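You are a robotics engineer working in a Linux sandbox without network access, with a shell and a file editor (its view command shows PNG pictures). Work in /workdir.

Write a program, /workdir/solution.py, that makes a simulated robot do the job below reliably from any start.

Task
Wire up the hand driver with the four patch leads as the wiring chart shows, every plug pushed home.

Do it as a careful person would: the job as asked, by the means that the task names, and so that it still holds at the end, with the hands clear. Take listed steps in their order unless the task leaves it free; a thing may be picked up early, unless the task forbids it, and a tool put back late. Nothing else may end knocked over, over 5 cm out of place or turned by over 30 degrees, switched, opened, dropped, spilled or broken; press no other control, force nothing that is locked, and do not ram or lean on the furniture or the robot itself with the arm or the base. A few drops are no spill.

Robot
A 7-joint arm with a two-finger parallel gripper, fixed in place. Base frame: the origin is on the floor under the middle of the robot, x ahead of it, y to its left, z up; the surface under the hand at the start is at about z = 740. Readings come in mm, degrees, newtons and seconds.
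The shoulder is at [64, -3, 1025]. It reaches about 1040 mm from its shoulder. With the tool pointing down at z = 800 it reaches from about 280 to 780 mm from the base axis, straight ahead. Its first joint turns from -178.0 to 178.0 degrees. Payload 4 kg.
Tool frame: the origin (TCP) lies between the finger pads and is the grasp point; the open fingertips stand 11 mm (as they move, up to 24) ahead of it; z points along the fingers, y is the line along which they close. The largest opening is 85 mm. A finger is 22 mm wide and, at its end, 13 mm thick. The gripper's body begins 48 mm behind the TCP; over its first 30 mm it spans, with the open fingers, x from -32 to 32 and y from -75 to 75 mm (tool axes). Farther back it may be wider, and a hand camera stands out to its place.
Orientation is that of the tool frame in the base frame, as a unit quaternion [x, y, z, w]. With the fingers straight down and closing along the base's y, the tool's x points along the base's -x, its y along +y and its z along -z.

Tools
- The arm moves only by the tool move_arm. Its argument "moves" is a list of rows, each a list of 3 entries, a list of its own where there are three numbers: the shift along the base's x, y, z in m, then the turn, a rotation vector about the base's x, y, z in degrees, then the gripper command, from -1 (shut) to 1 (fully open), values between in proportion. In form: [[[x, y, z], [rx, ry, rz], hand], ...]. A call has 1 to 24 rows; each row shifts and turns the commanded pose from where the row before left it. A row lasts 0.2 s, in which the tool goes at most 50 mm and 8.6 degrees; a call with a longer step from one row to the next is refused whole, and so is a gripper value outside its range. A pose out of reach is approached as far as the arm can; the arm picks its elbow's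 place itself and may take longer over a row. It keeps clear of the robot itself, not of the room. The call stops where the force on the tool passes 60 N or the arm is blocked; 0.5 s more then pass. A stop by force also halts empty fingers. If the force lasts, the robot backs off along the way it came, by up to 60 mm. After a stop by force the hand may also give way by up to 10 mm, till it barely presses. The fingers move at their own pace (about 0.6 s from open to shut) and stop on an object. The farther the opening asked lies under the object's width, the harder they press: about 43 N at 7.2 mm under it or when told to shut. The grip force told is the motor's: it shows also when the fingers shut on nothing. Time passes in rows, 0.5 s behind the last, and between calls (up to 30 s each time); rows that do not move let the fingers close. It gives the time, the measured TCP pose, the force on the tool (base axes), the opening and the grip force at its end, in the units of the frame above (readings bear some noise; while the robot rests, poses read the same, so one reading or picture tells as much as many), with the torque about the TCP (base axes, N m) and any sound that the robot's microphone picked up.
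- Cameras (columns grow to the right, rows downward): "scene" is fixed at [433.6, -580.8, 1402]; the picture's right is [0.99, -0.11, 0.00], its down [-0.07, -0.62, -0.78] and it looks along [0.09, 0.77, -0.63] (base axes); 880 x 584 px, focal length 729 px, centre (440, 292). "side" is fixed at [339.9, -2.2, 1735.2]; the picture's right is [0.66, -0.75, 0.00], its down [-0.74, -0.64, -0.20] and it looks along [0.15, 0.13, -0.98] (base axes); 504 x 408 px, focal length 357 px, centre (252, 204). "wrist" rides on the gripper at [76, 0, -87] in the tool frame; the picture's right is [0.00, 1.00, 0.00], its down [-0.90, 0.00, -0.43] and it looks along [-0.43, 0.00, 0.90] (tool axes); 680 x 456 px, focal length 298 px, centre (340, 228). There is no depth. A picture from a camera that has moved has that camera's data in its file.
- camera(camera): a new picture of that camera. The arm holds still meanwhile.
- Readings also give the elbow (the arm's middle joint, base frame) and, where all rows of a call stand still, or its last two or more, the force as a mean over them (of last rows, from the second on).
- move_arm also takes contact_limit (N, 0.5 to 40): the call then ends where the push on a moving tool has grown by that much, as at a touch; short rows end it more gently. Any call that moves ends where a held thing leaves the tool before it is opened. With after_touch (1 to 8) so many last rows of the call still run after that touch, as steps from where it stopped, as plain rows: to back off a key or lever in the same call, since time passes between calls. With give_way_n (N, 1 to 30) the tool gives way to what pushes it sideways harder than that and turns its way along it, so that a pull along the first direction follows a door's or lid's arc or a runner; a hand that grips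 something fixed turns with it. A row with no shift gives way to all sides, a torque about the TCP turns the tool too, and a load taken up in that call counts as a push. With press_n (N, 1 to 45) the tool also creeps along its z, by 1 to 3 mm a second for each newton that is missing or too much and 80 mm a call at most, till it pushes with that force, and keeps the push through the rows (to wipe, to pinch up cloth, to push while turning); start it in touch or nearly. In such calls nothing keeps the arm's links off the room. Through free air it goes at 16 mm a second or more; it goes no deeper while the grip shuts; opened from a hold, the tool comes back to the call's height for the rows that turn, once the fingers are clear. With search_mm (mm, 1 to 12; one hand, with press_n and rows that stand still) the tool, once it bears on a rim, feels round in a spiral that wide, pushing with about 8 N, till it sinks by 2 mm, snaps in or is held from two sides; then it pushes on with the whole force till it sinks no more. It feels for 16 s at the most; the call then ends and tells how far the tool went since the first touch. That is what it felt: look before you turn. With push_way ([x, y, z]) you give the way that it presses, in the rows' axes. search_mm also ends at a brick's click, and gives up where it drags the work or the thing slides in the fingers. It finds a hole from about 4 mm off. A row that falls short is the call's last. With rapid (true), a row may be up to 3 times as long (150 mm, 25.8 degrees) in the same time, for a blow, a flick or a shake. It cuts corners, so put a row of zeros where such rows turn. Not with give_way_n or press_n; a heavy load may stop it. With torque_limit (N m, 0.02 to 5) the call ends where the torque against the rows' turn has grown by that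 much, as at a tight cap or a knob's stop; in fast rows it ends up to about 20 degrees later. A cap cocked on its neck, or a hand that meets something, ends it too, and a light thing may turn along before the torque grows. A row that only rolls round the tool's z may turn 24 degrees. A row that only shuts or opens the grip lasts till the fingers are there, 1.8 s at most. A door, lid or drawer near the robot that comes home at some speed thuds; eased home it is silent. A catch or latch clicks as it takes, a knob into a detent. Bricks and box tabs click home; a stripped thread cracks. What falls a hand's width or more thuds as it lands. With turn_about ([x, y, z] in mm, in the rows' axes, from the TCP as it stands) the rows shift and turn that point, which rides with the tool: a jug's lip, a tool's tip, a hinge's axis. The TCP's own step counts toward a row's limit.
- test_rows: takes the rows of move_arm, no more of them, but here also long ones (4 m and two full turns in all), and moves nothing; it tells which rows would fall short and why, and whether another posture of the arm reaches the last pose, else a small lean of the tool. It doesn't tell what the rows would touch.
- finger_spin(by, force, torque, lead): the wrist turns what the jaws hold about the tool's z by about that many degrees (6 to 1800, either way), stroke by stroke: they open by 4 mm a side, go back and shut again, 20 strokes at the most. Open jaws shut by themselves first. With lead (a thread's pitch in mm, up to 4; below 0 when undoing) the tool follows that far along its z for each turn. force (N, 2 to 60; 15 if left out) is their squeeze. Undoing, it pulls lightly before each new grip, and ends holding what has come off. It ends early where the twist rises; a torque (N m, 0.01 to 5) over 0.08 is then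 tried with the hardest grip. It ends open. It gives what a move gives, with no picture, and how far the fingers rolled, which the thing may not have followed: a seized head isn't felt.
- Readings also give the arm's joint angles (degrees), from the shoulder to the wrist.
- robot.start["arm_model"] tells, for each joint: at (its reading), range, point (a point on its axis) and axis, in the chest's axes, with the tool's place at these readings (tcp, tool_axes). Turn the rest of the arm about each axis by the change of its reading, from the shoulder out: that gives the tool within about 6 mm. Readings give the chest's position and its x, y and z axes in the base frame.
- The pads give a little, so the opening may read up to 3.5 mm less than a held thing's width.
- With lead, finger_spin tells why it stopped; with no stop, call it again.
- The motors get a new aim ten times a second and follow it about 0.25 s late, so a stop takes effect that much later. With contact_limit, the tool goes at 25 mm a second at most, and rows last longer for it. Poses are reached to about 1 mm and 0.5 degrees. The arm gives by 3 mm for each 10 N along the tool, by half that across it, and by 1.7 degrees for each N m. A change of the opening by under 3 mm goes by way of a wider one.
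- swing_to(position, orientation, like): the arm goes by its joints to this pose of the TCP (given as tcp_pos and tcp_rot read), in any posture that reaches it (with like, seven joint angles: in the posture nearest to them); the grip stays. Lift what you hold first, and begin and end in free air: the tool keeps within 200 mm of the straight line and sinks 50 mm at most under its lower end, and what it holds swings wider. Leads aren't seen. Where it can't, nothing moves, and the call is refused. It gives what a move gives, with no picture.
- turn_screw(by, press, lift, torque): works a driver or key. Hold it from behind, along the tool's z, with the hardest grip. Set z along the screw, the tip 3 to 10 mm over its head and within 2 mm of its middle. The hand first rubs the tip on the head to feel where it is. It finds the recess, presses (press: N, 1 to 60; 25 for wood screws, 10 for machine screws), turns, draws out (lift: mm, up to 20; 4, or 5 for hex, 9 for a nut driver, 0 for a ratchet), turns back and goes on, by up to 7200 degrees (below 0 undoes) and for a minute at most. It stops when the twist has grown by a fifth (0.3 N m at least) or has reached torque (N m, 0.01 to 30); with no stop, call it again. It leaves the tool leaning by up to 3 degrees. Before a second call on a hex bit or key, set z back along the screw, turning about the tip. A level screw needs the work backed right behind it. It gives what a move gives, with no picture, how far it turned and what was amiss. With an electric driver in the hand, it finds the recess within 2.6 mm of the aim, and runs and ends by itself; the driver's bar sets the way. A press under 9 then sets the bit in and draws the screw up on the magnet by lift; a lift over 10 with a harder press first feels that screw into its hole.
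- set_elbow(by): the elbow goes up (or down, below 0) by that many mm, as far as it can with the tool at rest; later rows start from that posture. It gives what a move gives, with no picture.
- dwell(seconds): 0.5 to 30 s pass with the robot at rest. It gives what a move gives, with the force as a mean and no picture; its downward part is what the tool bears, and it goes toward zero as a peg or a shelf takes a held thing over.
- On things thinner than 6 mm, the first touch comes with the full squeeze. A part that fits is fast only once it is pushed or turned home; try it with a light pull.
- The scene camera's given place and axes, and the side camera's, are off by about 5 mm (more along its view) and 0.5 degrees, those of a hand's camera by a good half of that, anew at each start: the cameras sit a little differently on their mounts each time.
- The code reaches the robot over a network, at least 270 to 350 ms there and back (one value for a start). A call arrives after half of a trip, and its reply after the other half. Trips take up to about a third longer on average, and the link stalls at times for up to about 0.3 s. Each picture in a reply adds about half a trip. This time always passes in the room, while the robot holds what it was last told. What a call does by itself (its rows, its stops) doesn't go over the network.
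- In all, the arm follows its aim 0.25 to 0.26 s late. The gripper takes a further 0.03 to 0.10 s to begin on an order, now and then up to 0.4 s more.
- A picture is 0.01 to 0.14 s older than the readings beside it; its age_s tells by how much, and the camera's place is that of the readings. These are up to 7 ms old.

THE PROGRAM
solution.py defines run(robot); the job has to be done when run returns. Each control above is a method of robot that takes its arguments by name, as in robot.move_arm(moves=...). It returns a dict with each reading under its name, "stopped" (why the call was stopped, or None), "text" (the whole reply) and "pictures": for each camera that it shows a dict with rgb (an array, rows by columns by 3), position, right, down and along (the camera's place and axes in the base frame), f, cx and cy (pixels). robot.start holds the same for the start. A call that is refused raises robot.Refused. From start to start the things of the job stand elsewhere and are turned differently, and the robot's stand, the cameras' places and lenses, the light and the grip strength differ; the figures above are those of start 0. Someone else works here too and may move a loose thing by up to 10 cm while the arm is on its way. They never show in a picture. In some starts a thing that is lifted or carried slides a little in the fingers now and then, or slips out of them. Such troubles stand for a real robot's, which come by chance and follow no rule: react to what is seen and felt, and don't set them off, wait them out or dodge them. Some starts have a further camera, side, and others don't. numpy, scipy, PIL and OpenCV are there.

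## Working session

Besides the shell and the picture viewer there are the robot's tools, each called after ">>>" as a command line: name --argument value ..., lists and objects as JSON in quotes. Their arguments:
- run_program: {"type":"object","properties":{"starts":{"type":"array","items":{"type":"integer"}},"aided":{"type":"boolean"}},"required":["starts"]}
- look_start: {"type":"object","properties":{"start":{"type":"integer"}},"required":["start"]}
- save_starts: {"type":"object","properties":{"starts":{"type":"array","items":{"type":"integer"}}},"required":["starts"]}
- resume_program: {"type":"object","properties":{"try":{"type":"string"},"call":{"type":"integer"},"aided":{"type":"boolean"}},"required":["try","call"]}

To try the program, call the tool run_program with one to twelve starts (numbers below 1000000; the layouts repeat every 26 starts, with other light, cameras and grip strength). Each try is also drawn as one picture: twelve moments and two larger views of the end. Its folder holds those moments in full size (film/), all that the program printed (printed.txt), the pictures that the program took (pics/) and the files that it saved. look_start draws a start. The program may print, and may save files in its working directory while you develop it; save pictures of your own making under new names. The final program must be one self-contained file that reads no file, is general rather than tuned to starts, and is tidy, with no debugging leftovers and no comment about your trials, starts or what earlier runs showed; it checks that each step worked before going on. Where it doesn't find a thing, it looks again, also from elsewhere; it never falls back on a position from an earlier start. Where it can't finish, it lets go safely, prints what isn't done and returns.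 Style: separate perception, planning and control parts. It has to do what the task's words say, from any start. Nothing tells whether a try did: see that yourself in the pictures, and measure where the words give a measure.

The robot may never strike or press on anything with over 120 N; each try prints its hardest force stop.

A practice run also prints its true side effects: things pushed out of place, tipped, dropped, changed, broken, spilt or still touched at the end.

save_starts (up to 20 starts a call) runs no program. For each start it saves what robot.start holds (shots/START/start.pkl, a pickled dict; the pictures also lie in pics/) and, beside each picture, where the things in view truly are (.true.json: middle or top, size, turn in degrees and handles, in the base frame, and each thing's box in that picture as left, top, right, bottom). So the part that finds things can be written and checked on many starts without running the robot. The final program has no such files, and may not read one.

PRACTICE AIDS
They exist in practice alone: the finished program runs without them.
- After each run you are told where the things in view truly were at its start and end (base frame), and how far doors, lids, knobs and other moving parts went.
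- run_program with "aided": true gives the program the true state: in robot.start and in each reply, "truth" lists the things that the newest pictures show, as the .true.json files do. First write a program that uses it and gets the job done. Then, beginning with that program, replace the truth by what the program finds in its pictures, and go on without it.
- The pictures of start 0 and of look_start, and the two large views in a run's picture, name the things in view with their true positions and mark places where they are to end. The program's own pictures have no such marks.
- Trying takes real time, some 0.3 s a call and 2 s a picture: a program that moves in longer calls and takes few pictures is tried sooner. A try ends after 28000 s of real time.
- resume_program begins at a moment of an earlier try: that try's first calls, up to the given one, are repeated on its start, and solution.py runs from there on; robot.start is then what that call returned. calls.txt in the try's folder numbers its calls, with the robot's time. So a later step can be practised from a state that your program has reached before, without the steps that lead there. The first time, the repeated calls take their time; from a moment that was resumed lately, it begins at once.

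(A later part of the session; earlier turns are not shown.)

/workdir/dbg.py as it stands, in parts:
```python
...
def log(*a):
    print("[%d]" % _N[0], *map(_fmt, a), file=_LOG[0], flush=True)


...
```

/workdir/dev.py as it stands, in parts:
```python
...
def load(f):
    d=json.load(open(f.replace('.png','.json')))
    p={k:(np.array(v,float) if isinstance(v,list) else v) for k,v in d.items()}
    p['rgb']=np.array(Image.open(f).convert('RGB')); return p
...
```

>>> run_program --starts '[31,26,32,33,34,36,37,40,42,43,45,46]'

```text
start 31: the program ran to its end; ended at 590 s after 264 calls; force stops 0; side effects: none; picture: runs/009_start31/film.png
truly, at the start (base frame, mm): red patch lead middle [358.0, 372.0, 743.0]; red plug middle [482.0, 387.0, 748.0], turned -106.0 degrees; red plug middle [454.0, 292.0, 748.0], turned -106.0 degrees; yellow patch lead middle [481.0, 218.0, 744.0]; yellow plug middle [576.0, 318.0, 748.0], turned -64.0 degrees; yellow plug middle [611.0, 225.0, 748.0], turned -63.0 degrees; black patch lead middle [495.0, 113.0, 744.0]; black plug middle [599.0, 175.0, 748.0], turned -85.0 degrees; black plug middle [621.0, 80.0, 748.0], turned -83.0 degrees; blue patch lead middle [418.0, 104.0, 744.0]; blue plug middle [557.0, 119.0, 748.0], turned -99.0 degrees; blue plug middle [504.0, 35.0, 748.0], turned -100.0 degrees
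truly, at the end (base frame, mm): red patch lead middle [554.0, 385.0, 759.0]; red plug middle [659.0, 485.0, 777.0], turned -90.0 degrees; red plug middle [659.0, 285.0, 777.0], turned -90.0 degrees; yellow patch lead middle [552.0, 300.0, 757.0]; yellow plug middle [670.0, 388.0, 776.0], turned -90.0 degrees; yellow plug middle [670.0, 228.0, 776.0], turned -90.0 degrees; black patch lead middle [554.0, 73.0, 757.0]; black plug middle [662.0, 172.0, 776.0], turned -90.0 degrees; black plug middle [662.0, -17.0, 776.0], turned -90.0 degrees; blue patch lead middle [555.0, 12.0, 759.0]; blue plug middle [661.0, 115.0, 776.0], turned -89.0 degrees; blue plug middle [661.0, -92.0, 776.0], turned -91.0 degrees
All four leads are plugged in.

start 26: the program ran to its end; ended at 430 s after 189 calls; force stops 0; side effects: none; picture: runs/009_start26/film.png
truly, at the start (base frame, mm): red patch lead middle [520.0, 277.0, 744.0]; red plug middle [609.0, 366.0, 748.0], turned -68.0 degrees; red plug middle [643.0, 273.0, 748.0], turned -69.0 degrees; yellow patch lead middle [493.0, 167.0, 744.0]; yellow plug middle [613.0, 221.0, 748.0], turned -89.0 degrees; yellow plug middle [621.0, 122.0, 748.0], turned -88.0 degrees; black patch lead middle [436.0, 149.0, 745.0]; black plug middle [562.0, 163.0, 748.0], turned -105.0 degrees; black plug middle [533.0, 68.0, 748.0], turned -107.0 degrees; blue patch lead middle [450.0, -113.0, 743.0]; blue plug middle [564.0, -60.0, 748.0], turned -89.0 degrees; blue plug middle [567.0, -160.0, 748.0], turned -89.0 degrees
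truly, at the end (base frame, mm): red patch lead middle [555.0, 283.0, 759.0]; red plug middle [659.0, 385.0, 777.0], turned -90.0 degrees; red plug middle [659.0, 185.0, 777.0], turned -90.0 degrees; yellow patch lead middle [550.0, 209.0, 758.0]; yellow plug middle [670.0, 288.0, 776.0], turned -90.0 degrees; yellow plug middle [670.0, 128.0, 776.0], turned -90.0 degrees; black patch lead middle [553.0, -22.0, 758.0]; black plug middle [662.0, 72.0, 776.0], turned -90.0 degrees; black plug middle [662.0, -117.0, 776.0], turned -90.0 degrees; blue patch lead middle [555.0, -90.0, 757.0]; blue plug middle [661.0, 14.0, 776.0], turned -88.0 degrees; blue plug middle [661.0, -192.0, 776.0], turned -90.0 degrees
All four leads are plugged in.

start 32: the program ran to its end; ended at 465 s after 209 calls; force stops 0; side effects: none; picture: runs/009_start32/film.png
truly, at the start (base frame, mm): red patch lead middle [415.0, 349.0, 743.0]; red plug middle [524.0, 410.0, 748.0], turned -84.0 degrees; red plug middle [534.0, 311.0, 748.0], turned -84.0 degrees; yellow patch lead middle [438.0, 226.0, 743.0]; yellow plug middle [569.0, 257.0, 748.0], turned -99.0 degrees; yellow plug middle [554.0, 158.0, 748.0], turned -99.0 degrees; black patch lead middle [434.0, 14.0, 744.0]; black plug middle [548.0, 69.0, 748.0], turned -88.0 degrees; black plug middle [553.0, -31.0, 748.0], turned -87.0 degrees; blue patch lead middle [347.0, -63.0, 743.0]; blue plug middle [463.0, -10.0, 748.0], turned -91.0 degrees; blue plug middle [462.0, -111.0, 748.0], turned -91.0 degrees
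truly, at the end (base frame, mm): red patch lead middle [504.0, 286.0, 759.0]; red plug middle [609.0, 385.0, 777.0], turned -90.0 degrees; red plug middle [609.0, 185.0, 777.0], turned -90.0 degrees; yellow patch lead middle [501.0, 206.0, 757.0]; yellow plug middle [620.0, 288.0, 776.0], turned -90.0 degrees; yellow plug middle [620.0, 128.0, 776.0], turned -90.0 degrees; black patch lead middle [503.0, -23.0, 757.0]; black plug middle [612.0, 72.0, 776.0], turned -90.0 degrees; black plug middle [612.0, -117.0, 776.0], turned -90.0 degrees; blue patch lead middle [506.0, -88.0, 758.0]; blue plug middle [611.0, 15.0, 776.0], turned -90.0 degrees; blue plug middle [611.0, -192.0, 777.0], turned -90.0 degrees
All four leads are plugged in.

start 33: the program ran to its end; ended at 422 s after 192 calls; force stops 0; side effects: none; picture: runs/009_start33/film.png
truly, at the start (base frame, mm): red patch lead middle [409.0, 415.0, 743.0]; red plug middle [515.0, 481.0, 748.0], turned -82.0 degrees; red plug middle [529.0, 382.0, 748.0], turned -82.0 degrees; yellow patch lead middle [374.0, 272.0, 743.0]; yellow plug middle [500.0, 319.0, 748.0], turned -91.0 degrees; yellow plug middle [497.0, 219.0, 748.0], turned -91.0 degrees; black patch lead middle [449.0, 119.0, 743.0]; black plug middle [565.0, 168.0, 748.0], turned -90.0 degrees; black plug middle [565.0, 68.0, 748.0], turned -90.0 degrees; blue patch lead middle [361.0, 35.0, 744.0]; blue plug middle [489.0, 47.0, 748.0], turned -107.0 degrees; blue plug middle [453.0, -48.0, 748.0], turned -110.0 degrees
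truly, at the end (base frame, mm): red patch lead middle [504.0, 384.0, 760.0]; red plug middle [609.0, 485.0, 777.0], turned -90.0 degrees; red plug middle [609.0, 285.0, 776.0], turned -90.0 degrees; yellow patch lead middle [501.0, 311.0, 757.0]; yellow plug middle [620.0, 388.0, 776.0], turned -90.0 degrees; yellow plug middle [620.0, 228.0, 776.0], turned -90.0 degrees; black patch lead middle [503.0, 78.0, 758.0]; black plug middle [612.0, 172.0, 776.0], turned -90.0 degrees; black plug middle [612.0, -17.0, 776.0], turned -90.0 degrees; blue patch lead middle [506.0, 10.0, 758.0]; blue plug middle [611.0, 115.0, 777.0], turned -90.0 degrees; blue plug middle [611.0, -92.0, 776.0], turned -90.0 degrees
All four leads are plugged in.

start 34: the program ran to its end; ended at 412 s after 191 calls; force stops 0; side effects: none; picture: runs/009_start34/film.png
truly, at the start (base frame, mm): red patch lead middle [369.0, 291.0, 744.0]; red plug middle [469.0, 367.0, 748.0], turned -76.0 degrees; red plug middle [493.0, 264.0, 748.0], turned -80.0 degrees; yellow patch lead middle [451.0, 379.0, 743.0]; yellow plug middle [582.0, 407.0, 748.0], turned -100.0 degrees; yellow plug middle [565.0, 309.0, 748.0], turned -99.0 degrees; black patch lead middle [441.0, 126.0, 744.0]; black plug middle [558.0, 172.0, 748.0], turned -93.0 degrees; black plug middle [556.0, 72.0, 748.0], turned -94.0 degrees; blue patch lead middle [432.0, 80.0, 743.0]; blue plug middle [554.0, 113.0, 748.0], turned -98.0 degrees; blue plug middle [540.0, 14.0, 748.0], turned -98.0 degrees
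truly, at the end (base frame, mm): red patch lead middle [505.0, 386.0, 758.0]; red plug middle [609.0, 485.0, 777.0], turned -90.0 degrees; red plug middle [610.0, 285.0, 776.0], turned -90.0 degrees; yellow patch lead middle [500.0, 307.0, 758.0]; yellow plug middle [620.0, 388.0, 776.0], turned -90.0 degrees; yellow plug middle [620.0, 228.0, 776.0], turned -90.0 degrees; black patch lead middle [503.0, 78.0, 758.0]; black plug middle [612.0, 172.0, 776.0], turned -90.0 degrees; black plug middle [612.0, -17.0, 776.0], turned -90.0 degrees; blue patch lead middle [506.0, 12.0, 758.0]; blue plug middle [611.0, 115.0, 776.0], turned -90.0 degrees; blue plug middle [611.0, -92.0, 777.0], turned -90.0 degrees
All four leads are plugged in.

start 36: the program ran to its end; ended at 477 s after 217 calls; force stops 0; side effects: none; picture: runs/009_start36/film.png
truly, at the start (base frame, mm): red patch lead middle [277.0, 320.0, 744.0]; red plug middle [401.0, 321.0, 748.0], turned -113.0 degrees; red plug middle [362.0, 229.0, 748.0], turned -113.0 degrees; yellow patch lead middle [345.0, 220.0, 743.0]; yellow plug middle [472.0, 264.0, 748.0], turned -93.0 degrees; yellow plug middle [467.0, 164.0, 748.0], turned -93.0 degrees; black patch lead middle [354.0, 18.0, 744.0]; black plug middle [426.0, 113.0, 748.0], turned -54.0 degrees; black plug middle [485.0, 32.0, 748.0], turned -54.0 degrees; blue patch lead middle [300.0, 14.0, 743.0]; blue plug middle [416.0, 64.0, 748.0], turned -90.0 degrees; blue plug middle [416.0, -36.0, 748.0], turned -90.0 degrees
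truly, at the end (base frame, mm): red patch lead middle [454.0, 334.0, 760.0]; red plug middle [559.0, 435.0, 777.0], turned -90.0 degrees; red plug middle [559.0, 235.0, 777.0], turned -90.0 degrees; yellow patch lead middle [451.0, 258.0, 757.0]; yellow plug middle [570.0, 338.0, 776.0], turned -90.0 degrees; yellow plug middle [570.0, 178.0, 776.0], turned -90.0 degrees; black patch lead middle [454.0, 29.0, 757.0]; black plug middle [562.0, 122.0, 776.0], turned -90.0 degrees; black plug middle [562.0, -67.0, 776.0], turned -90.0 degrees; blue patch lead middle [455.0, -38.0, 759.0]; blue plug middle [561.0, 65.0, 776.0], turned -90.0 degrees; blue plug middle [561.0, -142.0, 776.0], turned -90.0 degrees
All four leads are plugged in.

start 37: the program ran to its end; ended at 414 s after 186 calls; force stops 0; side effects: none; picture: runs/009_start37/film.png
truly, at the start (base frame, mm): red patch lead middle [361.0, 286.0, 743.0]; red plug middle [467.0, 350.0, 748.0], turned -83.0 degrees; red plug middle [480.0, 251.0, 748.0], turned -83.0 degrees; yellow patch lead middle [495.0, 287.0, 743.0]; yellow plug middle [623.0, 347.0, 748.0], turned -96.0 degrees; yellow plug middle [612.0, 248.0, 748.0], turned -96.0 degrees; black patch lead middle [425.0, 107.0, 743.0]; black plug middle [530.0, 177.0, 748.0], turned -80.0 degrees; black plug middle [549.0, 79.0, 748.0], turned -80.0 degrees; blue patch lead middle [437.0, -33.0, 743.0]; blue plug middle [552.0, 19.0, 748.0], turned -89.0 degrees; blue plug middle [553.0, -81.0, 748.0], turned -89.0 degrees
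truly, at the end (base frame, mm): red patch lead middle [554.0, 386.0, 759.0]; red plug middle [659.0, 485.0, 777.0], turned -90.0 degrees; red plug middle [659.0, 285.0, 777.0], turned -90.0 degrees; yellow patch lead middle [553.0, 291.0, 758.0]; yellow plug middle [670.0, 388.0, 776.0], turned -90.0 degrees; yellow plug middle [670.0, 228.0, 776.0], turned -90.0 degrees; black patch lead middle [553.0, 77.0, 758.0]; black plug middle [662.0, 172.0, 776.0], turned -90.0 degrees; black plug middle [662.0, -17.0, 776.0], turned -90.0 degrees; blue patch lead middle [556.0, 13.0, 758.0]; blue plug middle [661.0, 115.0, 776.0], turned -90.0 degrees; blue plug middle [661.0, -92.0, 777.0], turned -90.0 degrees
All four leads are plugged in.

start 40: the program ran to its end; ended at 412 s after 183 calls; force stops 0; side effects: none; picture: runs/009_start40/film.png
truly, at the start (base frame, mm): red patch lead middle [414.0, 285.0, 743.0]; red plug middle [528.0, 335.0, 748.0], turned -90.0 degrees; red plug middle [529.0, 235.0, 748.0], turned -90.0 degrees; yellow patch lead middle [346.0, 100.0, 744.0]; yellow plug middle [453.0, 179.0, 748.0], turned -76.0 degrees; yellow plug middle [479.0, 83.0, 748.0], turned -76.0 degrees; black patch lead middle [388.0, 67.0, 743.0]; black plug middle [499.0, 128.0, 748.0], turned -84.0 degrees; black plug middle [509.0, 29.0, 748.0], turned -84.0 degrees; blue patch lead middle [289.0, -33.0, 743.0]; blue plug middle [413.0, -6.0, 748.0], turned -101.0 degrees; blue plug middle [394.0, -104.0, 748.0], turned -101.0 degrees; wiring chart middle [785.0, 162.0, 913.0], turned -88.0 degrees
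truly, at the end (base frame, mm): red patch lead middle [454.0, 335.0, 759.0]; red plug middle [559.0, 435.0, 777.0], turned -90.0 degrees; red plug middle [559.0, 235.0, 777.0], turned -90.0 degrees; yellow patch lead middle [451.0, 258.0, 758.0]; yellow plug middle [570.0, 338.0, 776.0], turned -90.0 degrees; yellow plug middle [570.0, 178.0, 776.0], turned -90.0 degrees; black patch lead middle [453.0, 26.0, 758.0]; black plug middle [562.0, 122.0, 776.0], turned -90.0 degrees; black plug middle [562.0, -67.0, 776.0], turned -90.0 degrees; blue patch lead middle [456.0, -39.0, 758.0]; blue plug middle [561.0, 65.0, 777.0], turned -90.0 degrees; blue plug middle [561.0, -142.0, 776.0], turned -90.0 degrees
All four leads are plugged in.

start 42: the program ran to its end; ended at 427 s after 191 calls; force stops 0; side effects: none; picture: runs/009_start42/film.png
truly, at the start (base frame, mm): red patch lead middle [390.0, 357.0, 744.0]; red plug middle [474.0, 448.0, 748.0], turned -66.0 degrees; red plug middle [514.0, 359.0, 748.0], turned -67.0 degrees; yellow patch lead middle [421.0, 274.0, 744.0]; yellow plug middle [554.0, 291.0, 748.0], turned -102.0 degrees; yellow plug middle [528.0, 195.0, 748.0], turned -105.0 degrees; black patch lead middle [418.0, 87.0, 743.0]; black plug middle [536.0, 132.0, 748.0], turned -93.0 degrees; black plug middle [532.0, 32.0, 748.0], turned -93.0 degrees; blue patch lead middle [385.0, -67.0, 743.0]; blue plug middle [510.0, -55.0, 748.0], turned -108.0 degrees; blue plug middle [479.0, -150.0, 748.0], turned -108.0 degrees
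truly, at the end (base frame, mm): red patch lead middle [505.0, 334.0, 759.0]; red plug middle [609.0, 435.0, 777.0], turned -90.0 degrees; red plug middle [609.0, 235.0, 776.0], turned -90.0 degrees; yellow patch lead middle [500.0, 259.0, 758.0]; yellow plug middle [620.0, 338.0, 776.0], turned -90.0 degrees; yellow plug middle [620.0, 178.0, 776.0], turned -90.0 degrees; black patch lead middle [503.0, 28.0, 757.0]; black plug middle [612.0, 122.0, 776.0], turned -90.0 degrees; black plug middle [612.0, -67.0, 776.0], turned -90.0 degrees; blue patch lead middle [505.0, -38.0, 760.0]; blue plug middle [611.0, 65.0, 776.0], turned -90.0 degrees; blue plug middle [611.0, -142.0, 777.0], turned -90.0 degrees
All four leads are plugged in.

start 43: the program ran to its end; ended at 396 s after 190 calls; force stops 0; side effects: none; picture: runs/009_start43/film.png
truly, at the start (base frame, mm): red patch lead middle [399.0, 311.0, 743.0]; red plug middle [493.0, 393.0, 748.0], turned -73.0 degrees; red plug middle [523.0, 297.0, 748.0], turned -73.0 degrees; yellow patch lead middle [424.0, 164.0, 743.0]; yellow plug middle [548.0, 213.0, 748.0], turned -90.0 degrees; yellow plug middle [548.0, 113.0, 748.0], turned -90.0 degrees; black patch lead middle [400.0, 46.0, 743.0]; black plug middle [525.0, 67.0, 748.0], turned -104.0 degrees; black plug middle [501.0, -30.0, 748.0], turned -104.0 degrees; blue patch lead middle [436.0, -119.0, 743.0]; blue plug middle [560.0, -95.0, 748.0], turned -102.0 degrees; blue plug middle [538.0, -192.0, 748.0], turned -102.0 degrees
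truly, at the end (base frame, mm): red patch lead middle [504.0, 284.0, 760.0]; red plug middle [609.0, 385.0, 777.0], turned -90.0 degrees; red plug middle [609.0, 185.0, 776.0], turned -90.0 degrees; yellow patch lead middle [501.0, 211.0, 757.0]; yellow plug middle [620.0, 288.0, 776.0], turned -90.0 degrees; yellow plug middle [620.0, 128.0, 776.0], turned -90.0 degrees; black patch lead middle [503.0, -22.0, 757.0]; black plug middle [612.0, 72.0, 776.0], turned -90.0 degrees; black plug middle [612.0, -117.0, 776.0], turned -90.0 degrees; blue patch lead middle [505.0, -88.0, 760.0]; blue plug middle [611.0, 15.0, 776.0], turned -90.0 degrees; blue plug middle [611.0, -192.0, 777.0], turned -90.0 degrees
All four leads are plugged in.

start 45: the program ran to its end; ended at 436 s after 184 calls; force stops 0; side effects: none; picture: runs/009_start45/film.png
truly, at the start (base frame, mm): red patch lead middle [452.0, 456.0, 743.0]; red plug middle [577.0, 463.0, 748.0], turned -110.0 degrees; red plug middle [542.0, 370.0, 748.0], turned -110.0 degrees; yellow patch lead middle [402.0, 302.0, 743.0]; yellow plug middle [532.0, 268.0, 748.0], turned -127.0 degrees; yellow plug middle [472.0, 188.0, 748.0], turned -127.0 degrees; black patch lead middle [407.0, 43.0, 743.0]; black plug middle [501.0, 128.0, 748.0], turned -71.0 degrees; black plug middle [533.0, 33.0, 748.0], turned -71.0 degrees; blue patch lead middle [312.0, -16.0, 744.0]; blue plug middle [409.0, 63.0, 748.0], turned -74.0 degrees; blue plug middle [437.0, -33.0, 748.0], turned -74.0 degrees
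truly, at the end (base frame, mm): red patch lead middle [504.0, 335.0, 759.0]; red plug middle [609.0, 435.0, 777.0], turned -90.0 degrees; red plug middle [609.0, 235.0, 776.0], turned -91.0 degrees; yellow patch lead middle [501.0, 262.0, 757.0]; yellow plug middle [620.0, 338.0, 776.0], turned -90.0 degrees; yellow plug middle [620.0, 178.0, 776.0], turned -90.0 degrees; black patch lead middle [503.0, 28.0, 757.0]; black plug middle [612.0, 122.0, 776.0], turned -90.0 degrees; black plug middle [612.0, -67.0, 776.0], turned -90.0 degrees; blue patch lead middle [505.0, -39.0, 759.0]; blue plug middle [611.0, 65.0, 777.0], turned -90.0 degrees; blue plug middle [611.0, -142.0, 776.0], turned -90.0 degrees
All four leads are plugged in.

start 46: the program ran to its end; ended at 402 s after 181 calls; force stops 0; side effects: none; picture: runs/009_start46/film.png
truly, at the start (base frame, mm): red patch lead middle [343.0, 360.0, 743.0]; red plug middle [462.0, 396.0, 748.0], turned -97.0 degrees; red plug middle [450.0, 296.0, 748.0], turned -97.0 degrees; yellow patch lead middle [400.0, 188.0, 744.0]; yellow plug middle [523.0, 241.0, 748.0], turned -89.0 degrees; yellow plug middle [525.0, 141.0, 748.0], turned -89.0 degrees; black patch lead middle [439.0, 138.0, 743.0]; black plug middle [556.0, 188.0, 748.0], turned -90.0 degrees; black plug middle [556.0, 88.0, 748.0], turned -90.0 degrees; blue patch lead middle [398.0, -20.0, 743.0]; blue plug middle [522.0, 3.0, 748.0], turned -103.0 degrees; blue plug middle [500.0, -94.0, 748.0], turned -103.0 degrees
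truly, at the end (base frame, mm): red patch lead middle [505.0, 385.0, 758.0]; red plug middle [609.0, 485.0, 777.0], turned -90.0 degrees; red plug middle [610.0, 285.0, 776.0], turned -90.0 degrees; yellow patch lead middle [500.0, 307.0, 758.0]; yellow plug middle [619.0, 388.0, 776.0], turned -90.0 degrees; yellow plug middle [620.0, 228.0, 776.0], turned -90.0 degrees; black patch lead middle [503.0, 75.0, 757.0]; black plug middle [612.0, 172.0, 776.0], turned -90.0 degrees; black plug middle [612.0, -17.0, 776.0], turned -90.0 degrees; blue patch lead middle [505.0, 12.0, 760.0]; blue plug middle [611.0, 115.0, 776.0], turned -90.0 degrees; blue plug middle [611.0, -92.0, 777.0], turned -90.0 degrees
All four leads are plugged in.
```

```bash
cd /workdir; grep -H "TROUBLE\| shift \|slid in\|refused" runs/009_start*/log.txt | sed 's/runs.009_start//; s/.log.txt//' | cut -c1-190 | grep -v refused; grep -c refused runs/009_start*/log.txt | tr '\n' ' '; cat > st.py <<'EOF'
import sys,glob,re,numpy as np
np.set_printoptions(precision=2, suppress=True, linewidth=200)
f=lambda t:np.array(t.split(),float)
A=[]
for run in sorted(glob.glob('runs/'+sys.argv[1])):
    t=open(run+'/log.txt').read()
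    ih=np.array([[float(a),float(b),f(c)[1],f(d)[1],float(e),float(g)] for a,b,c,d,e,g in re.findall(r'in hand .*\] (\S+) (\S+) <\[(.*?)\] \[(.*?)\]> (\S+) (\S+)',t)])
    pr=np.array([f(a) for a in re.findall(r'pressed \[(.*?)\]',t)])
    ins=[f(a)[0] for a in re.findall(r'inspect .* <\[(.*?)\]',t)]
    print(run[5:].ljust(12),len(ih),'across,along,y,pitch,agree,slide',np.median(ih,0),'max slide %.2f'%ih[:,5].max(),'pressed',np.median(pr,0),'again',t.count('again'),'insp %.1f %.1f'%(min(ins),max(ins)))
    A.append(ih)
A=np.vstack(A); print(A.min(0),A.max(0),A.std(0))
EOF
python st.py '009*'; grep -h "" runs/009_start*/trace.txt | grep -o "thud\|pop\|left the\|slip[a-z]*" | sort | uniq -c
```

```text
31:[86] shift <[595.1 189.2 747.7] [-19.6   0.    0. ]> grip [-118.67  -28.68   17.6 ] [-139.65    0.   -180.  ] by [-17.09 -30.55   0.  ] 0.00 1.00
31:[97] shift <[594.8 206.5 747.7] [16.7 -0.  -0. ]> grip [ 8.87 -0.   23.15] [180.  10. 180.] by [ 7.88 35.25  0.  ] -16.71 20.00
31:[128] shift <[596.7 217.6 747.7] [-0.8 -0.  -0. ]> grip [-91.93 -26.9   17.6 ] [-128.91    0.    180.  ] by [  0.23 -50.     0.  ] 0.00 1.00
31:[189] slid in -1.74 0.89
31:[202] shift <[633.4 211.6 747.7] [-13.5   0.    0. ]> grip [-103.49  -76.53   17.6 ] [-104.71   -0.   -180.  ] by [-55.93 -49.96   0.  ] 0.00 1.00
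31:[213] shift <[578.2 190.7 747.7] [-9.1  0.  -0. ]> grip [-63.17 -16.81  17.6 ] [-125.87    0.   -180.  ] by [-31.62 -68.01   0.  ] 0.00 1.00
36:[105] shift <[403.4  73.5 746.7] [80.3  0.   0. ]> grip [13.   0.  21.6] [-180.    0. -180.] by [-15.38  12.78   0.  ] -80.25 20.00
runs/009_start26/log.txt:0 runs/009_start31/log.txt:8 runs/009_start32/log.txt:13 runs/009_start33/log.txt:0 runs/009_start34/log.txt:0 runs/009_start36/log.txt:9 runs/009_start37/log.txt:0 runs/009_start40/log.txt:0 runs/009_start42/log.txt:0 runs/009_start43/log.txt:0 runs/009_start45/log.txt:0 runs/009_start46/log.txt:0 009_start26  8 across,along,y,pitch,agree,slide [ 0.42 -3.62 -1.2  -2.5   0.99  0.56] max slide 0.76 pressed [ 0.51 -0.15 -0.01] again 0 insp -0.0 0.6
009_start31  8 across,along,y,pitch,agree,slide [ 0.33 -2.56 -1.45 -0.65  0.99  0.47] max slide 0.80 pressed [1.02 0.28 0.32] again 1 insp 0.1 1.6
009_start32  8 across,along,y,pitch,agree,slide [ 0.21 -2.86 -0.3  -0.5   1.    0.46] max slide 0.65 pressed [ 0.95 -0.09 -0.  ] again 2 insp 0.5 1.3
009_start33  8 across,along,y,pitch,agree,slide [ 0.16 -2.39 -0.6  -1.05  1.    0.36] max slide 0.47 pressed [0.74 0.2  0.26] again 2 insp 0.1 1.2
009_start34  8 across,along,y,pitch,agree,slide [ 0.23 -2.79  0.25 -2.2   1.    0.43] max slide 0.62 pressed [ 0.69 -0.02  0.16] again 1 insp -0.8 0.9
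009_start36  8 across,along,y,pitch,agree,slide [ 0.54 -2.04 -0.95 -3.1   0.98  0.48] max slide 0.59 pressed [ 4.58  0.1  -0.47] again 0 insp -0.5 0.8
009_start37  8 across,along,y,pitch,agree,slide [ 0.1  -1.98 -1.4  -1.65  0.95  0.42] max slide 0.70 pressed [ 1.46  0.03 -0.32] again 0 insp -0.4 0.8
009_start40  8 across,along,y,pitch,agree,slide [ 0.5  -2.39  1.55 -0.55  1.    0.38] max slide 0.67 pressed [1.21 0.15 0.02] again 2 insp 0.0 1.0
009_start42  8 across,along,y,pitch,agree,slide [ 0.28 -1.88  0.05 -1.55  0.97  0.33] max slide 0.45 pressed [ 1.03 -0.04 -0.18] again 1 insp -0.5 0.8
009_start43  8 across,along,y,pitch,agree,slide [ 0.18 -2.75 -1.1  -1.65  1.    0.42] max slide 0.90 pressed [ 1.08  0.01 -0.02] again 2 insp -0.3 0.7
009_start45  8 across,along,y,pitch,agree,slide [ 0.45 -1.5   0.3  -0.95  0.97  0.35] max slide 0.88 pressed [0.77 0.11 0.03] again 2 insp -0.7 0.6
009_start46  8 across,along,y,pitch,agree,slide [ 0.22 -3.25  0.85 -2.3   1.    0.53] max slide 0.65 pressed [0.34 0.35 0.12] again 1 insp -0.7 0.7
[-0.63 -5.83 -1.8  -5.4   0.8   0.15] [1.58 1.25 1.7  3.1  1.   0.9 ] [0.44 1.14 0.93 1.42 0.04 0.16]
```

```bash
cd /workdir && grep "pressed\|pull\|refused\|survey" runs/009_start36/log.txt | cut -c1-120; sed -n '1,8p' runs/009_start36/trace.txt | cut -c1-200; grep -n "press_n" runs/009_start36/trace.txt | cut -c1-330 | head -4; grep -n "press_n" runs/009_start34/trace.txt | cut -c1-330 | head -2;  grep "swing" runs/009_start3[126]/trace.txt | cut -c1-250
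```

```text
[1] refused it found no way there; nothing moved
[2] refused it found no way there; nothing moved
[3] refused it found no way there; nothing moved
[4] refused it found no way there; nothing moved
[5] refused it found no way there; nothing moved
[6] refused it found no way there; nothing moved
[7] refused it found no way there; nothing moved
[8] refused it found no way there; nothing moved
[24] survey 36 35 <[574.5  64.1 774.7] [0. 0. 0.]> [ 2.85  2.05  4.38  0.24 -0.11 -0.21] 0.07
[25] refused it found no way there; nothing moved
[39] pressed [ 4.28  0.39 -0.03] True (9.80, 0.30, 0.50)
[41] pull 4.82 0.10 then [-7.04 -0.43  3.86] [ 0.  -0.1  0. ]
[59] pressed [ 4.69  0.07 -0.42] True (17.10, 0.50, 1.30)
[61] pull 4.67 0.10 then [-6.75 -0.57  2.03] [0. 0. 0.]
[77] pressed [ 2.57 -0.06 -1.71] True (12.30, 0.10, -0.20)
[79] pull 5.49 0.10 then [-3.97  0.51  1.95] [0.  0.  0.1]
[97] pressed [ 5.02 -0.69 -0.25] True (10.80, -0.20, 0.90)
[99] pull 4.14 0.20 then [-6.73  1.12  2.37] [0.  0.1 0.1]
[131] pressed [ 4.78 -0.32 -0.52] True (11.60, 0.10, -0.20)
[133] pull 4.63 0.10 then [-5.36 -0.4   1.94] [0.1 0.1 0.1]
[150] pressed [ 4.46  0.13 -1.06] True (21.80, 0.30, -0.30)
[152] pull 3.40 0.10 then [-7.96 -2.7   2.19] [0. 0. 0.]
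[170] pressed [4.33 0.43 0.3 ] True (10.80, 0.80, 1.60)
[172] pull 3.86 0.10 then [-4.56 -2.38  1.68] [0.  0.1 0.1]
[189] pressed [ 5.12  0.32 -0.95] True (12.00, 0.20, 0.20)
[191] pull 3.97 -0.00 then [-5.77 -1.29  1.98] [0.1 0.1 0. ]
1 move_arm 4  [419.0, 128.6, 1119.0] F [0.5, 0.7, -0.1] 22.9 [15, 9, -5, 83, 1, 88, 160]  
2 swing_to 0 {'position': [419.0, 128.6, 1119.0], 'like': [-20, 20, -50, 85, 20, 75, 150]} [419.3, 128.3, 1119.3] F [-0.4, 0.5, 0.5] 22.9 [-18, 15, -51, 81, 12, 89, 149]  
3 move_arm 2  [479.5, 130.2, 1150.0] F [-0.3, 1.1, 0.8] 22.9 [-12, 23, -48, 65, 17, 98, 148]  
4 swing_to 0 {'position': [479.5, 130.2, 1150.0], 'like': [-20, 20, -50, 85, 20, 75, 150]} [479.5, 130.2, 1150.0] F [0.7, -0.2, 0.2] 22.9 [-9, 22, -44, 66, 15, 97, 150]  
5 move_arm 4  [379.8, 249.7, 1148.9] F [0.0, -0.5, 0.1] 22.9 [6, 18, -47, 72, 13, 95, 130]  
6 swing_to 0 {'position': [379.8, 249.7, 1148.9], 'like': [-20, 20, -50, 85, 20, 75, 150]} [379.7, 249.7, 1149.0] F [0.2, -0.3, -0.7] 22.9 [2, 19, -53, 72, 15, 96, 128]  
7 move_arm 7  [379.9, -30.7, 1148.2] F [-0.4, 0.2, -0.6] 22.9 [-76, 9, -81, 86, 9, 92, 176]  
8 swing_to 0 {'position': [379.9, -30.7, 1148.2], 'like': [-20, 20, -50, 85, 20, 75, 150]} [380.1, -31.3, 1148.2] F [-0.2, 0.3, -0.6] 22.9 [-69, 30, -105, 85, 29, 101, 149]  
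39:39 move_arm 8 {'press_n': 22, 'search_mm': 3} [557.2, 235.4, 797.6] F [-10.77, -0.68, 1.49] 16.2 [8, 50, -34, 88, -140, -49, -58] snap stopped in row 8: it sank and bears again, or is held from two sides; the commanded pose is now the measured one
59:59 move_arm 8 {'press_n': 22, 'search_mm': 3} [556.4, 178.3, 796.4] F [-8.22, -0.74, -1.2] 16.1 [0, 49, -35, 91, -140, -49, -52] snap stopped in row 8: it sank and bears again, or is held from two sides; the commanded pose is now the measured one
77:77 move_arm 8 {'press_n': 22, 'search_mm': 3} [554.3, -67.2, 795.2] F [-8.84, 0.11, 0.71] 15.9 [-30, 45, -34, 102, -141, -37, -25] snap stopped in row 8: it sank and bears again, or is held from two sides; the commanded pose is now the measured one
97:97 move_arm 8 {'press_n': 22, 'search_mm': 3} [556.7, -142.7, 799.0] F [-10.5, 0.44, 1.01] 15.8 [-41, 49, -39, 94, -141, -46, -14] snap stopped in row 8: it sank and bears again, or is held from two sides; the commanded pose is now the measured one
34:34 move_arm 8 {'press_n': 22, 'search_mm': 3} [603.0, 172.1, 796.5] F [-7.76, -0.46, 0.17] 15.9 [5, 48, -25, 88, -146, -43, -45] snap stopped in row 8: it sank and bears again, or is held from two sides; the commanded pose is now the measured one
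55:55 move_arm 8 {'press_n': 22, 'search_mm': 3} [602.3, 114.9, 797.1] F [-7.87, -0.25, 1.28] 16.0 [-3, 47, -26, 92, -145, -40, -41] snap stopped in row 8: it sank and bears again, or is held from two sides; the commanded pose is now the measured one
runs/009_start31/trace.txt:2 swing_to 0 {'position': [419.2, 130.8, 1119.9], 'like': [-20, 20, -50, 85, 20, 75, 150]} [419.0, 130.7, 1120.1] F [-0.3, 0.2, 0.6] 22.7 [-20, 15, -53, 81, 12, 89, 148]  
runs/009_start31/trace.txt:4 swing_to 0 {'position': [481.1, 133.3, 1147.9], 'like': [-20, 20, -50, 85, 20, 75, 150]} [480.7, 133.2, 1148.2] F [0.5, -0.7, -0.4] 22.7 [-9, 23, -44, 65, 16, 98, 149]  
runs/009_start31/trace.txt:6 swing_to 0 {'position': [379.0, 248.8, 1149.2], 'like': [-20, 20, -50, 85, 20, 75, 150]} [379.1, 248.7, 1149.2] F [0.0, -0.2, -0.4] 22.7 [2, 19, -54, 72, 15, 96, 128]  
runs/009_start31/trace.txt:8 swing_to 0 {'position': [379.0, -31.5, 1150.0], 'like': [-20, 20, -50, 85, 20, 75, 150]} [379.1, -31.2, 1150.0] F [-1.0, 0.0, 0.4] 22.7 [-69, 30, -105, 85, 30, 102, 149]  
runs/009_start31/trace.txt:26 swing_to 0 {'position': [488.4, 195.3, 1084.1], 'like': [-20, 20, -50, 85, -160, -75, -30]} [488.7, 194.9, 1083.8] F [-0.6, -0.4, 0.6] 22.7 [-8, 32, -60, 71, -153, -91, -47]  
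runs/009_start32/trace.txt:2 swing_to 0 {'position': [419.9, 129.5, 1120.4], 'like': [-20, 20, -50, 85, 20, 75, 150]} [420.0, 129.5, 1120.6] F [-0.2, 0.3, -0.5] 23.0 [-19, 15, -52, 81, 12, 90, 148]  
runs/009_start32/trace.txt:4 swing_to 0 {'position': [479.9, 129.6, 1148.7], 'like': [-20, 20, -50, 85, 20, 75, 150]} [479.6, 129.4, 1148.8] F [-0.1, -0.9, -0.3] 23.0 [-9, 22, -42, 66, 15, 97, 150]  
runs/009_start32/trace.txt:6 swing_to 0 {'position': [379.3, 251.1, 1149.2], 'like': [-20, 20, -50, 85, 20, 75, 150]} [379.4, 250.8, 1149.3] F [-0.7, 0.3, 0.0] 23.0 [3, 19, -53, 72, 16, 96, 127]  
runs/009_start32/trace.txt:8 swing_to 0 {'position': [380.7, -29.6, 1149.8], 'like': [-20, 20, -50, 85, 20, 75, 150]} [380.6, -29.7, 1149.3] F [-0.8, 0.4, -0.1] 23.0 [-69, 30, -105, 85, 29, 101, 149]  
runs/009_start32/trace.txt:26 swing_to 0 {'position': [440.8, 96.2, 1084.2], 'like': [-20, 20, -50, 85, 20, 75, 150]} [440.6, 96.4, 1083.8] F [-0.3, -0.1, 0.4] 23.0 [-24, 17, -51, 86, 13, 83, 153]  
runs/009_start32/trace.txt:28 swing_to 0 {'position': [419.7, 130.4, 1120.0], 'like': [-20, 20, -50, 85, 20, 75, 150]} [419.8, 130.0, 1120.0] F [0.2, 0.4, 0.1] 23.0 [-20, 15, -52, 82, 12, 89, 148]  
runs/009_start32/trace.txt:30 swing_to 0 {'position': [480.1, 130.5, 1150.4], 'like': [-20, 20, -50, 85, 20, 75, 150]} [480.2, 130.3, 1150.1] F [-0.7, -0.3, 0.3] 23.0 [-9, 23, -44, 65, 16, 98, 149]  
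runs/009_start32/trace.txt:31 swing_to 0 {'position': [480.2, 130.3, 1150.1], 'like': [-20, 20, -50, 85, -160, -75, -30]} [479.8, 129.7, 1150.0] F [0.1, 0.1, -0.6] 23.0 [-12, 24, -49, 65, -162, -98, -32]  
runs/009_start36/trace.txt:2 swing_to 0 {'position': [419.0, 128.6, 1119.0], 'like': [-20, 20, -50, 85, 20, 75, 150]} [419.3, 128.3, 1119.3] F [-0.4, 0.5, 0.5] 22.9 [-18, 15, -51, 81, 12, 89, 149]  
runs/009_start36/trace.txt:4 swing_to 0 {'position': [479.5, 130.2, 1150.0], 'like': [-20, 20, -50, 85, 20, 75, 150]} [479.5, 130.2, 1150.0] F [0.7, -0.2, 0.2] 22.9 [-9, 22, -44, 66, 15, 97, 150]  
runs/009_start36/trace.txt:6 swing_to 0 {'position': [379.8, 249.7, 1148.9], 'like': [-20, 20, -50, 85, 20, 75, 150]} [379.7, 249.7, 1149.0] F [0.2, -0.3, -0.7] 22.9 [2, 19, -53, 72, 15, 96, 128]  
runs/009_start36/trace.txt:8 swing_to 0 {'position': [379.9, -30.7, 1148.2], 'like': [-20, 20, -50, 85, 20, 75, 150]} [380.1, -31.3, 1148.2] F [-0.2, 0.3, -0.6] 22.9 [-69, 30, -105, 85, 29, 101, 149]  
runs/009_start36/trace.txt:26 swing_to 0 {'position': [389.7, 143.2, 1081.0], 'like': [-20, 20, -50, 85, 20, 75, 150]} [390.1, 142.6, 1080.9] F [1.0, -0.8, -0.6] 22.9 [-20, 12, -53, 92, 10, 81, 146]  
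runs/009_start36/trace.txt:27 swing_to 0 {'position': [390.1, 142.6, 1080.9], 'like': [-20, 20, -50, 85, -160, -75, -30]} [390.4, 143.0, 1080.7] F [-1.2, -0.3, -0.3] 22.9 [-20, 12, -53, 92, -170, -81, -34]  
```

View /workdir/runs/009_start31/film.png

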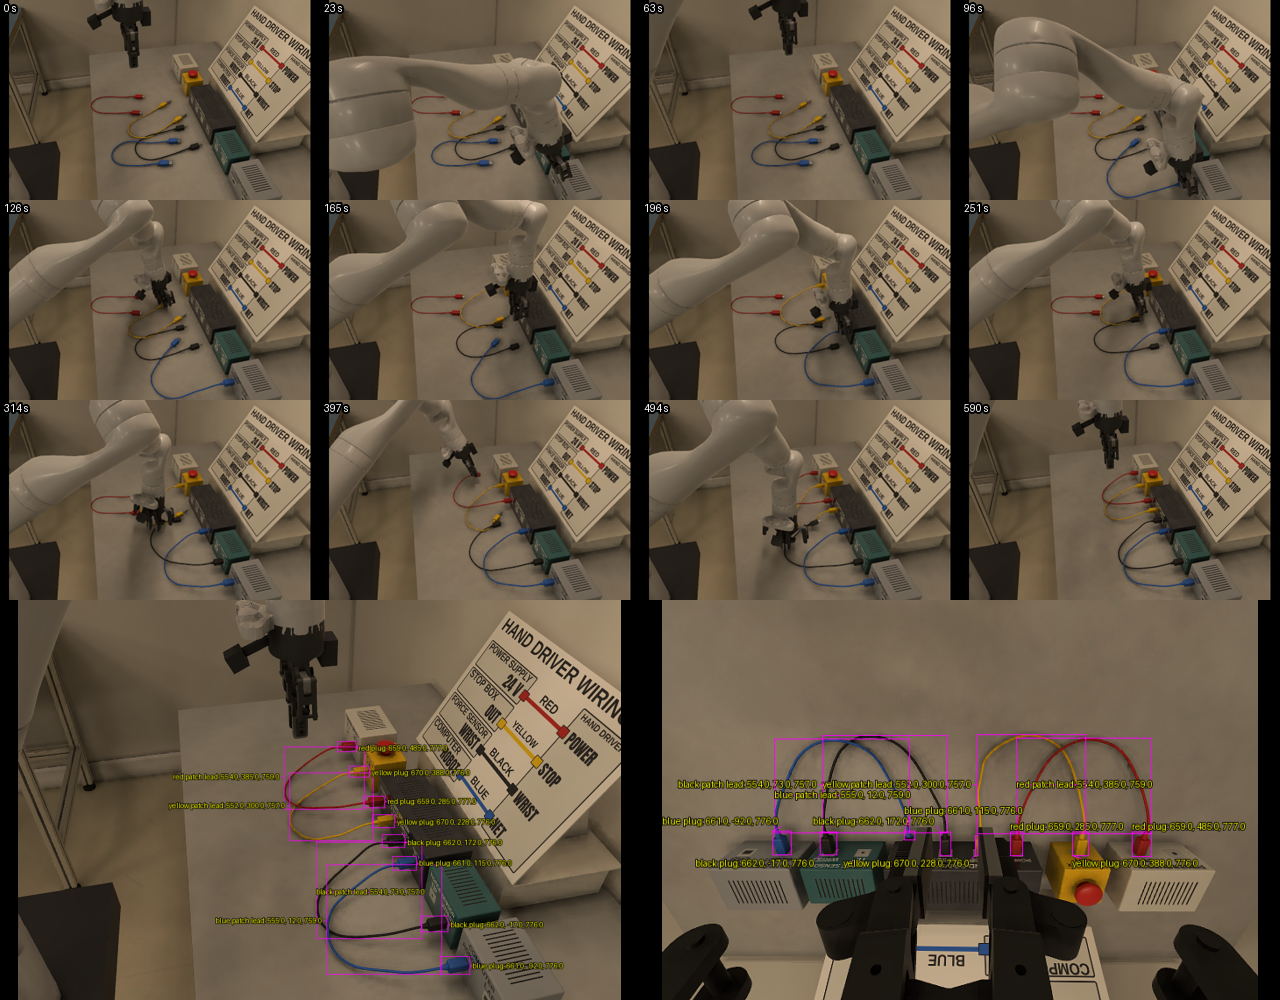

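```bash
cd /workdir && for r in runs/00[89]_start*; do echo -n "${r:5} ref=$(grep -c refused $r/log.txt) "; sed -n '1,2p' $r/trace.txt | sed "s/{.*}//; s/F \[[^]]*\]//" | tr '\n' '|' | cut -c1-190; echo; done; sed -n '36,39p' runs/009_start36/calls.txt | cut -c1-300; python - <<'EOF'
import pickle
for s in (0,5,6,10,12,13,23,1,2,3):
    d=pickle.load(open(f'/workdir/shots/{s}/start.pkl','rb')); print(s,d['tcp_pos'],d['joint angles'],d['chest position'])
print(d['arm_model'].get('range'))
EOF
```

```text
008_start1 ref=0 1 move_arm 6  [419.3, 129.3, 1119.6]  85.4 [24, 9, 6, 83, -1, 88, 161]  |2 swing_to 0  [419.0, 129.1, 1119.4]  85.4 [-19, 15, -51, 82, -168, -89, -32]  |

008_start12 ref=8 1 move_arm 10  [420.9, 129.1, 1121.0]  85.4 [42, 10, 28, 83, -4, 88, 166]  |2 swing_to 0  [421.3, 129.1, 1120.8]  85.4 [-19, 15, -51, 81, 12, 90, 148]  |

008_start13 ref=9 1 move_arm 3  [422.1, 128.8, 1121.8]  85.2 [-31, 26, -80, 80, 26, 94, 134]  |2 swing_to 0  [422.1, 128.8, 1122.2]  85.2 [-19, 16, -52, 81, 12, 90, 148]  |

008_start15 ref=0 1 move_arm 8  [418.9, 130.0, 1117.2]  85.2 [77, 21, 83, 85, -20, 92, -176]  |2 swing_to 0  [418.6, 130.4, 1117.0]  85.2 [-19, 15, -51, 82, -168, -88, -32]  |

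008_start18 ref=0 1 move_arm 2  [420.1, 130.2, 1120.7]  85.2 [0, 11, -25, 82, 4, 88, 156]  |2 swing_to 0  [420.6, 130.6, 1121.1]  85.2 [-19, 15, -51, 81, -168, -89, -32]  |

008_start2 ref=0 1 move_arm 1  [420.0, 129.3, 1119.6]  85.2 [-23, 17, -58, 81, 14, 90, 146]  |2 swing_to 0  [420.2, 128.9, 1119.8]  85.2 [-19, 14, -51, 82, -169, -89, -31]  |

008_start21 ref=0 1 move_arm 5  [416.7, 131.0, 1120.0]  85.4 [142, -33, 83, 85, 33, 98, 125]  |2 swing_to 0  [416.2, 130.8, 1120.2]  85.4 [-20, 14, -52, 82, -169, -89, -32]  |

008_start23 ref=9 1 move_arm 6  [421.9, 129.2, 1118.1]  85.3 [-112, -42, -73, 81, -42, 108, -152]  |2 swing_to 0  [422.4, 128.7, 1118.4]  85.3 [-20, 16, -53, 81, 12, 89, 148]  |

008_start3 ref=0 1 move_arm 2  [419.8, 129.3, 1121.6]  85.3 [-20, 15, -52, 81, 12, 89, 148]  |2 swing_to 0  [420.1, 129.6, 1121.8]  85.3 [-19, 14, -51, 81, -169, -89, -31]  |

008_start4 ref=0 1 move_arm 6  [420.4, 130.2, 1120.9]  85.2 [22, 9, 3, 82, -1, 88, 161]  |2 swing_to 0  [420.2, 130.5, 1121.1]  85.2 [-18, 15, -51, 81, -168, -90, -32]  |

008_start5 ref=0 1 move_arm 4  [418.6, 128.6, 1121.7]  85.2 [-6, 11, -33, 82, 6, 89, 154]  |2 swing_to 0  [418.5, 128.4, 1121.7]  85.2 [-18, 14, -50, 81, -169, -89, -31]  |

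008_start9 ref=0 1 move_arm 2  [419.7, 130.3, 1119.6]  85.1 [-19, 15, -52, 82, 12, 89, 148]  |2 swing_to 0  [419.5, 130.2, 1119.4]  85.1 [-18, 14, -51, 82, -168, -89, -32]  |

009_start26 ref=0 1 move_arm 2  [418.6, 131.4, 1120.0]  22.6 [-22, 16, -56, 82, 13, 89, 146]  |2 swing_to 0  [419.0, 131.6, 1120.4]  22.6 [-19, 15, -52, 82, -169, -89, -32]  |

009_start31 ref=8 1 move_arm 2  [419.2, 130.8, 1119.9]  22.7 [-27, 19, -66, 81, 18, 90, 142]  |2 swing_to 0  [419.0, 130.7, 1120.1]  22.7 [-20, 15, -53, 81, 12, 89, 148]  |

009_start32 ref=13 1 move_arm 1  [419.9, 129.5, 1120.4]  23.0 [-29, 22, -72, 81, 20, 92, 139]  |2 swing_to 0  [420.0, 129.5, 1120.6]  23.0 [-19, 15, -52, 81, 12, 90, 148]  |

009_start33 ref=0 1 move_arm 2  [420.1, 130.7, 1120.0]  22.9 [-11, 13, -39, 82, 8, 89, 152]  |2 swing_to 0  [419.7, 130.8, 1119.5]  22.9 [-18, 14, -50, 82, -169, -89, -31]  |

009_start34 ref=0 1 move_arm 10  [421.0, 129.3, 1121.6]  22.7 [33, 9, 16, 82, -2, 88, 163]  |2 swing_to 0  [420.7, 129.4, 1121.6]  22.7 [-19, 15, -51, 81, -168, -90, -32]  |

009_start36 ref=9 1 move_arm 4  [419.0, 128.6, 1119.0]  22.9 [15, 9, -5, 83, 1, 88, 160]  |2 swing_to 0  [419.3, 128.3, 1119.3]  22.9 [-18, 15, -51, 81, 12, 89, 149]  |

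009_start37 ref=0 1 move_arm 5  [420.3, 128.4, 1120.6]  23.8 [19, 9, 0, 83, 0, 88, 161]  |2 swing_to 0  [420.7, 128.5, 1121.1]  23.8 [-19, 15, -52, 81, -168, -90, -32]  |

009_start40 ref=0 1 move_arm 3  [420.5, 129.9, 1121.2]  22.7 [-8, 12, -35, 82, 7, 88, 153]  |2 swing_to 0  [421.0, 130.0, 1121.0]  22.7 [-18, 15, -50, 81, -168, -89, -31]  |

009_start42 ref=0 1 move_arm 8  [420.5, 131.5, 1122.1]  22.8 [27, 9, 9, 82, -2, 88, 162]  |2 swing_to 0  [420.7, 131.7, 1122.0]  22.8 [-18, 15, -50, 81, -169, -90, -32]  |

009_start43 ref=0 1 move_arm 5  [419.0, 129.8, 1120.0]  22.8 [25, 9, 6, 83, -1, 88, 162]  |2 swing_to 0  [419.1, 129.4, 1119.8]  22.8 [-19, 15, -51, 82, -169, -89, -31]  |

009_start45 ref=0 1 move_arm 10  [419.8, 131.7, 1119.9]  22.6 [77, 21, 83, 84, -21, 93, -175]  |2 swing_to 0  [420.1, 131.7, 1120.2]  22.6 [-18, 15, -50, 81, -168, -89, -32]  |

009_start46 ref=0 1 move_arm 5  [419.7, 129.6, 1119.5]  22.5 [23, 9, 4, 83, -1, 88, 161]  |2 swing_to 0  [419.5, 129.3, 1119.7]  22.5 [-19, 15, -52, 82, -168, -89, -32]  |

36 88.3 s move_arm
37 88.6 s camera
38 92.7 s move_arm
39 97.5 s move_arm
0 [285.0, 360.9, 1019.3] [56.6, 17.5, -1.8, 90.5, 0.6, 72.0, 121.6] [0.1, 0.0, 1024.7]
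5 [384.9, 184.5, 1016.5] [1.3, 13.9, -35.0, 99.0, 8.5, 69.7, 141.5] [0.1, -0.0, 1024.9]
6 [389.5, -244.3, 1119.0] [-13.8, 13.8, 30.8, 78.8, -7.0, 89.4, -136.0] [0.2, 0.1, 1024.8]
10 [427.0, -170.1, 1081.4] [-1.1, 13.4, 31.1, 86.1, -6.9, 82.4, -147.6] [-0.2, -0.0, 1024.8]
12 [122.0, 355.9, 1087.4] [79.3, 6.9, -0.7, 91.5, 0.1, 81.6, 100.0] [-0.1, -0.1, 1024.9]
13 [453.8, 52.9, 1086.5] [-41.1, 30.3, -80.5, 84.2, 29.9, 90.2, 142.3] [-0.0, -0.1, 1024.8]
23 [484.6, -48.2, 1037.1] [-141.5, -43.0, -87.9, 86.3, -43.1, 94.2, -129.6] [0.0, 0.0, 1025.0]
1 [381.2, 344.0, 1018.8] [47.2, 23.4, 0.6, 81.8, -0.3, 74.8, 133.4] [-0.1, -0.1, 1024.8]
2 [416.7, 118.7, 1116.2] [-25.8, 15.6, -58.6, 83.1, 13.3, 88.6, 147.8] [0.0, 0.0, 1024.9]
3 [460.3, 151.1, 1093.8] [-12.5, 22.5, -50.5, 77.8, 17.2, 87.4, 143.4] [0.1, -0.0, 1024.7]
[[-175.0, 175.0], [-126.0, 126.0], [-175.0, 175.0], [2.0, 145.0], [-175.0, 175.0], [-117.0, 117.0], [-175.0, 175.0]]
```

```bash
cd /workdir && cat kin.py | head -40
```

```text
import numpy as np,pickle
from scipy.spatial.transform import Rotation as Rot
from scipy.optimize import least_squares
from base import att
def model(s):
    d=pickle.load(open(f'shots/{s}/start.pkl','rb')); return d['arm_model'],np.array(d['chest position'])
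def fk(m,q,chest):
    R=np.eye(3);t=np.zeros(3);pts=[]
    for p,a,q0,qi in zip(m['point'],m['axis'],m['at'],q):
        p=np.array(p);a=np.array(a)/np.linalg.norm(a)
        pts.append(R@p+t+chest)
        Ri=Rot.from_rotvec(a*np.radians(qi-q0)).as_matrix()
        t=t+R@(p-Ri@p);R=R@Ri
    return R@np.array(m['tcp'])+t+chest,R@np.array(m['tool_axes']).T,pts
def ik(m,chest,p,R,q0,j3):
    def f(q):
        P,Q,_=fk(m,q,chest)
        return np.r_[P-p,300*Rot.from_matrix(Q@R.T).as_rotvec(),q[2]-j3]
    r=least_squares(f,q0); return r.x,np.abs(r.fun).max()
if __name__=='__main__':
    for s in range(26):
        d=pickle.load(open(f'shots/{s}/start.pkl','rb')); print(s,d['joint angles'],d['elbow'])
    m,c=model(0)
    for j3 in(-35,-55):
      for p,yaw,tilt in [((350,-150,767),35,15),((350,-150,767),-35,15),((620,-190,767),35,15),((620,-190,767),-35,15),((340,310,767),30,15),((340,310,767),-30,15),((530,560,767),30,15),((530,560,767),-30,15),((690,400,793),0,15),((560,-100,793),0,15),((560,100,793),0,15),((450,130,1050),0,10),((540,100,850),0,35)]:
        q,e=ik(m,c,np.array(p,float),att(yaw,tilt),[-10,40,j3,100,-140,-60,-30],j3)
        print(p,yaw,tilt,q.round(0),round(e,2),fk(m,q,c)[2][3].round())
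```

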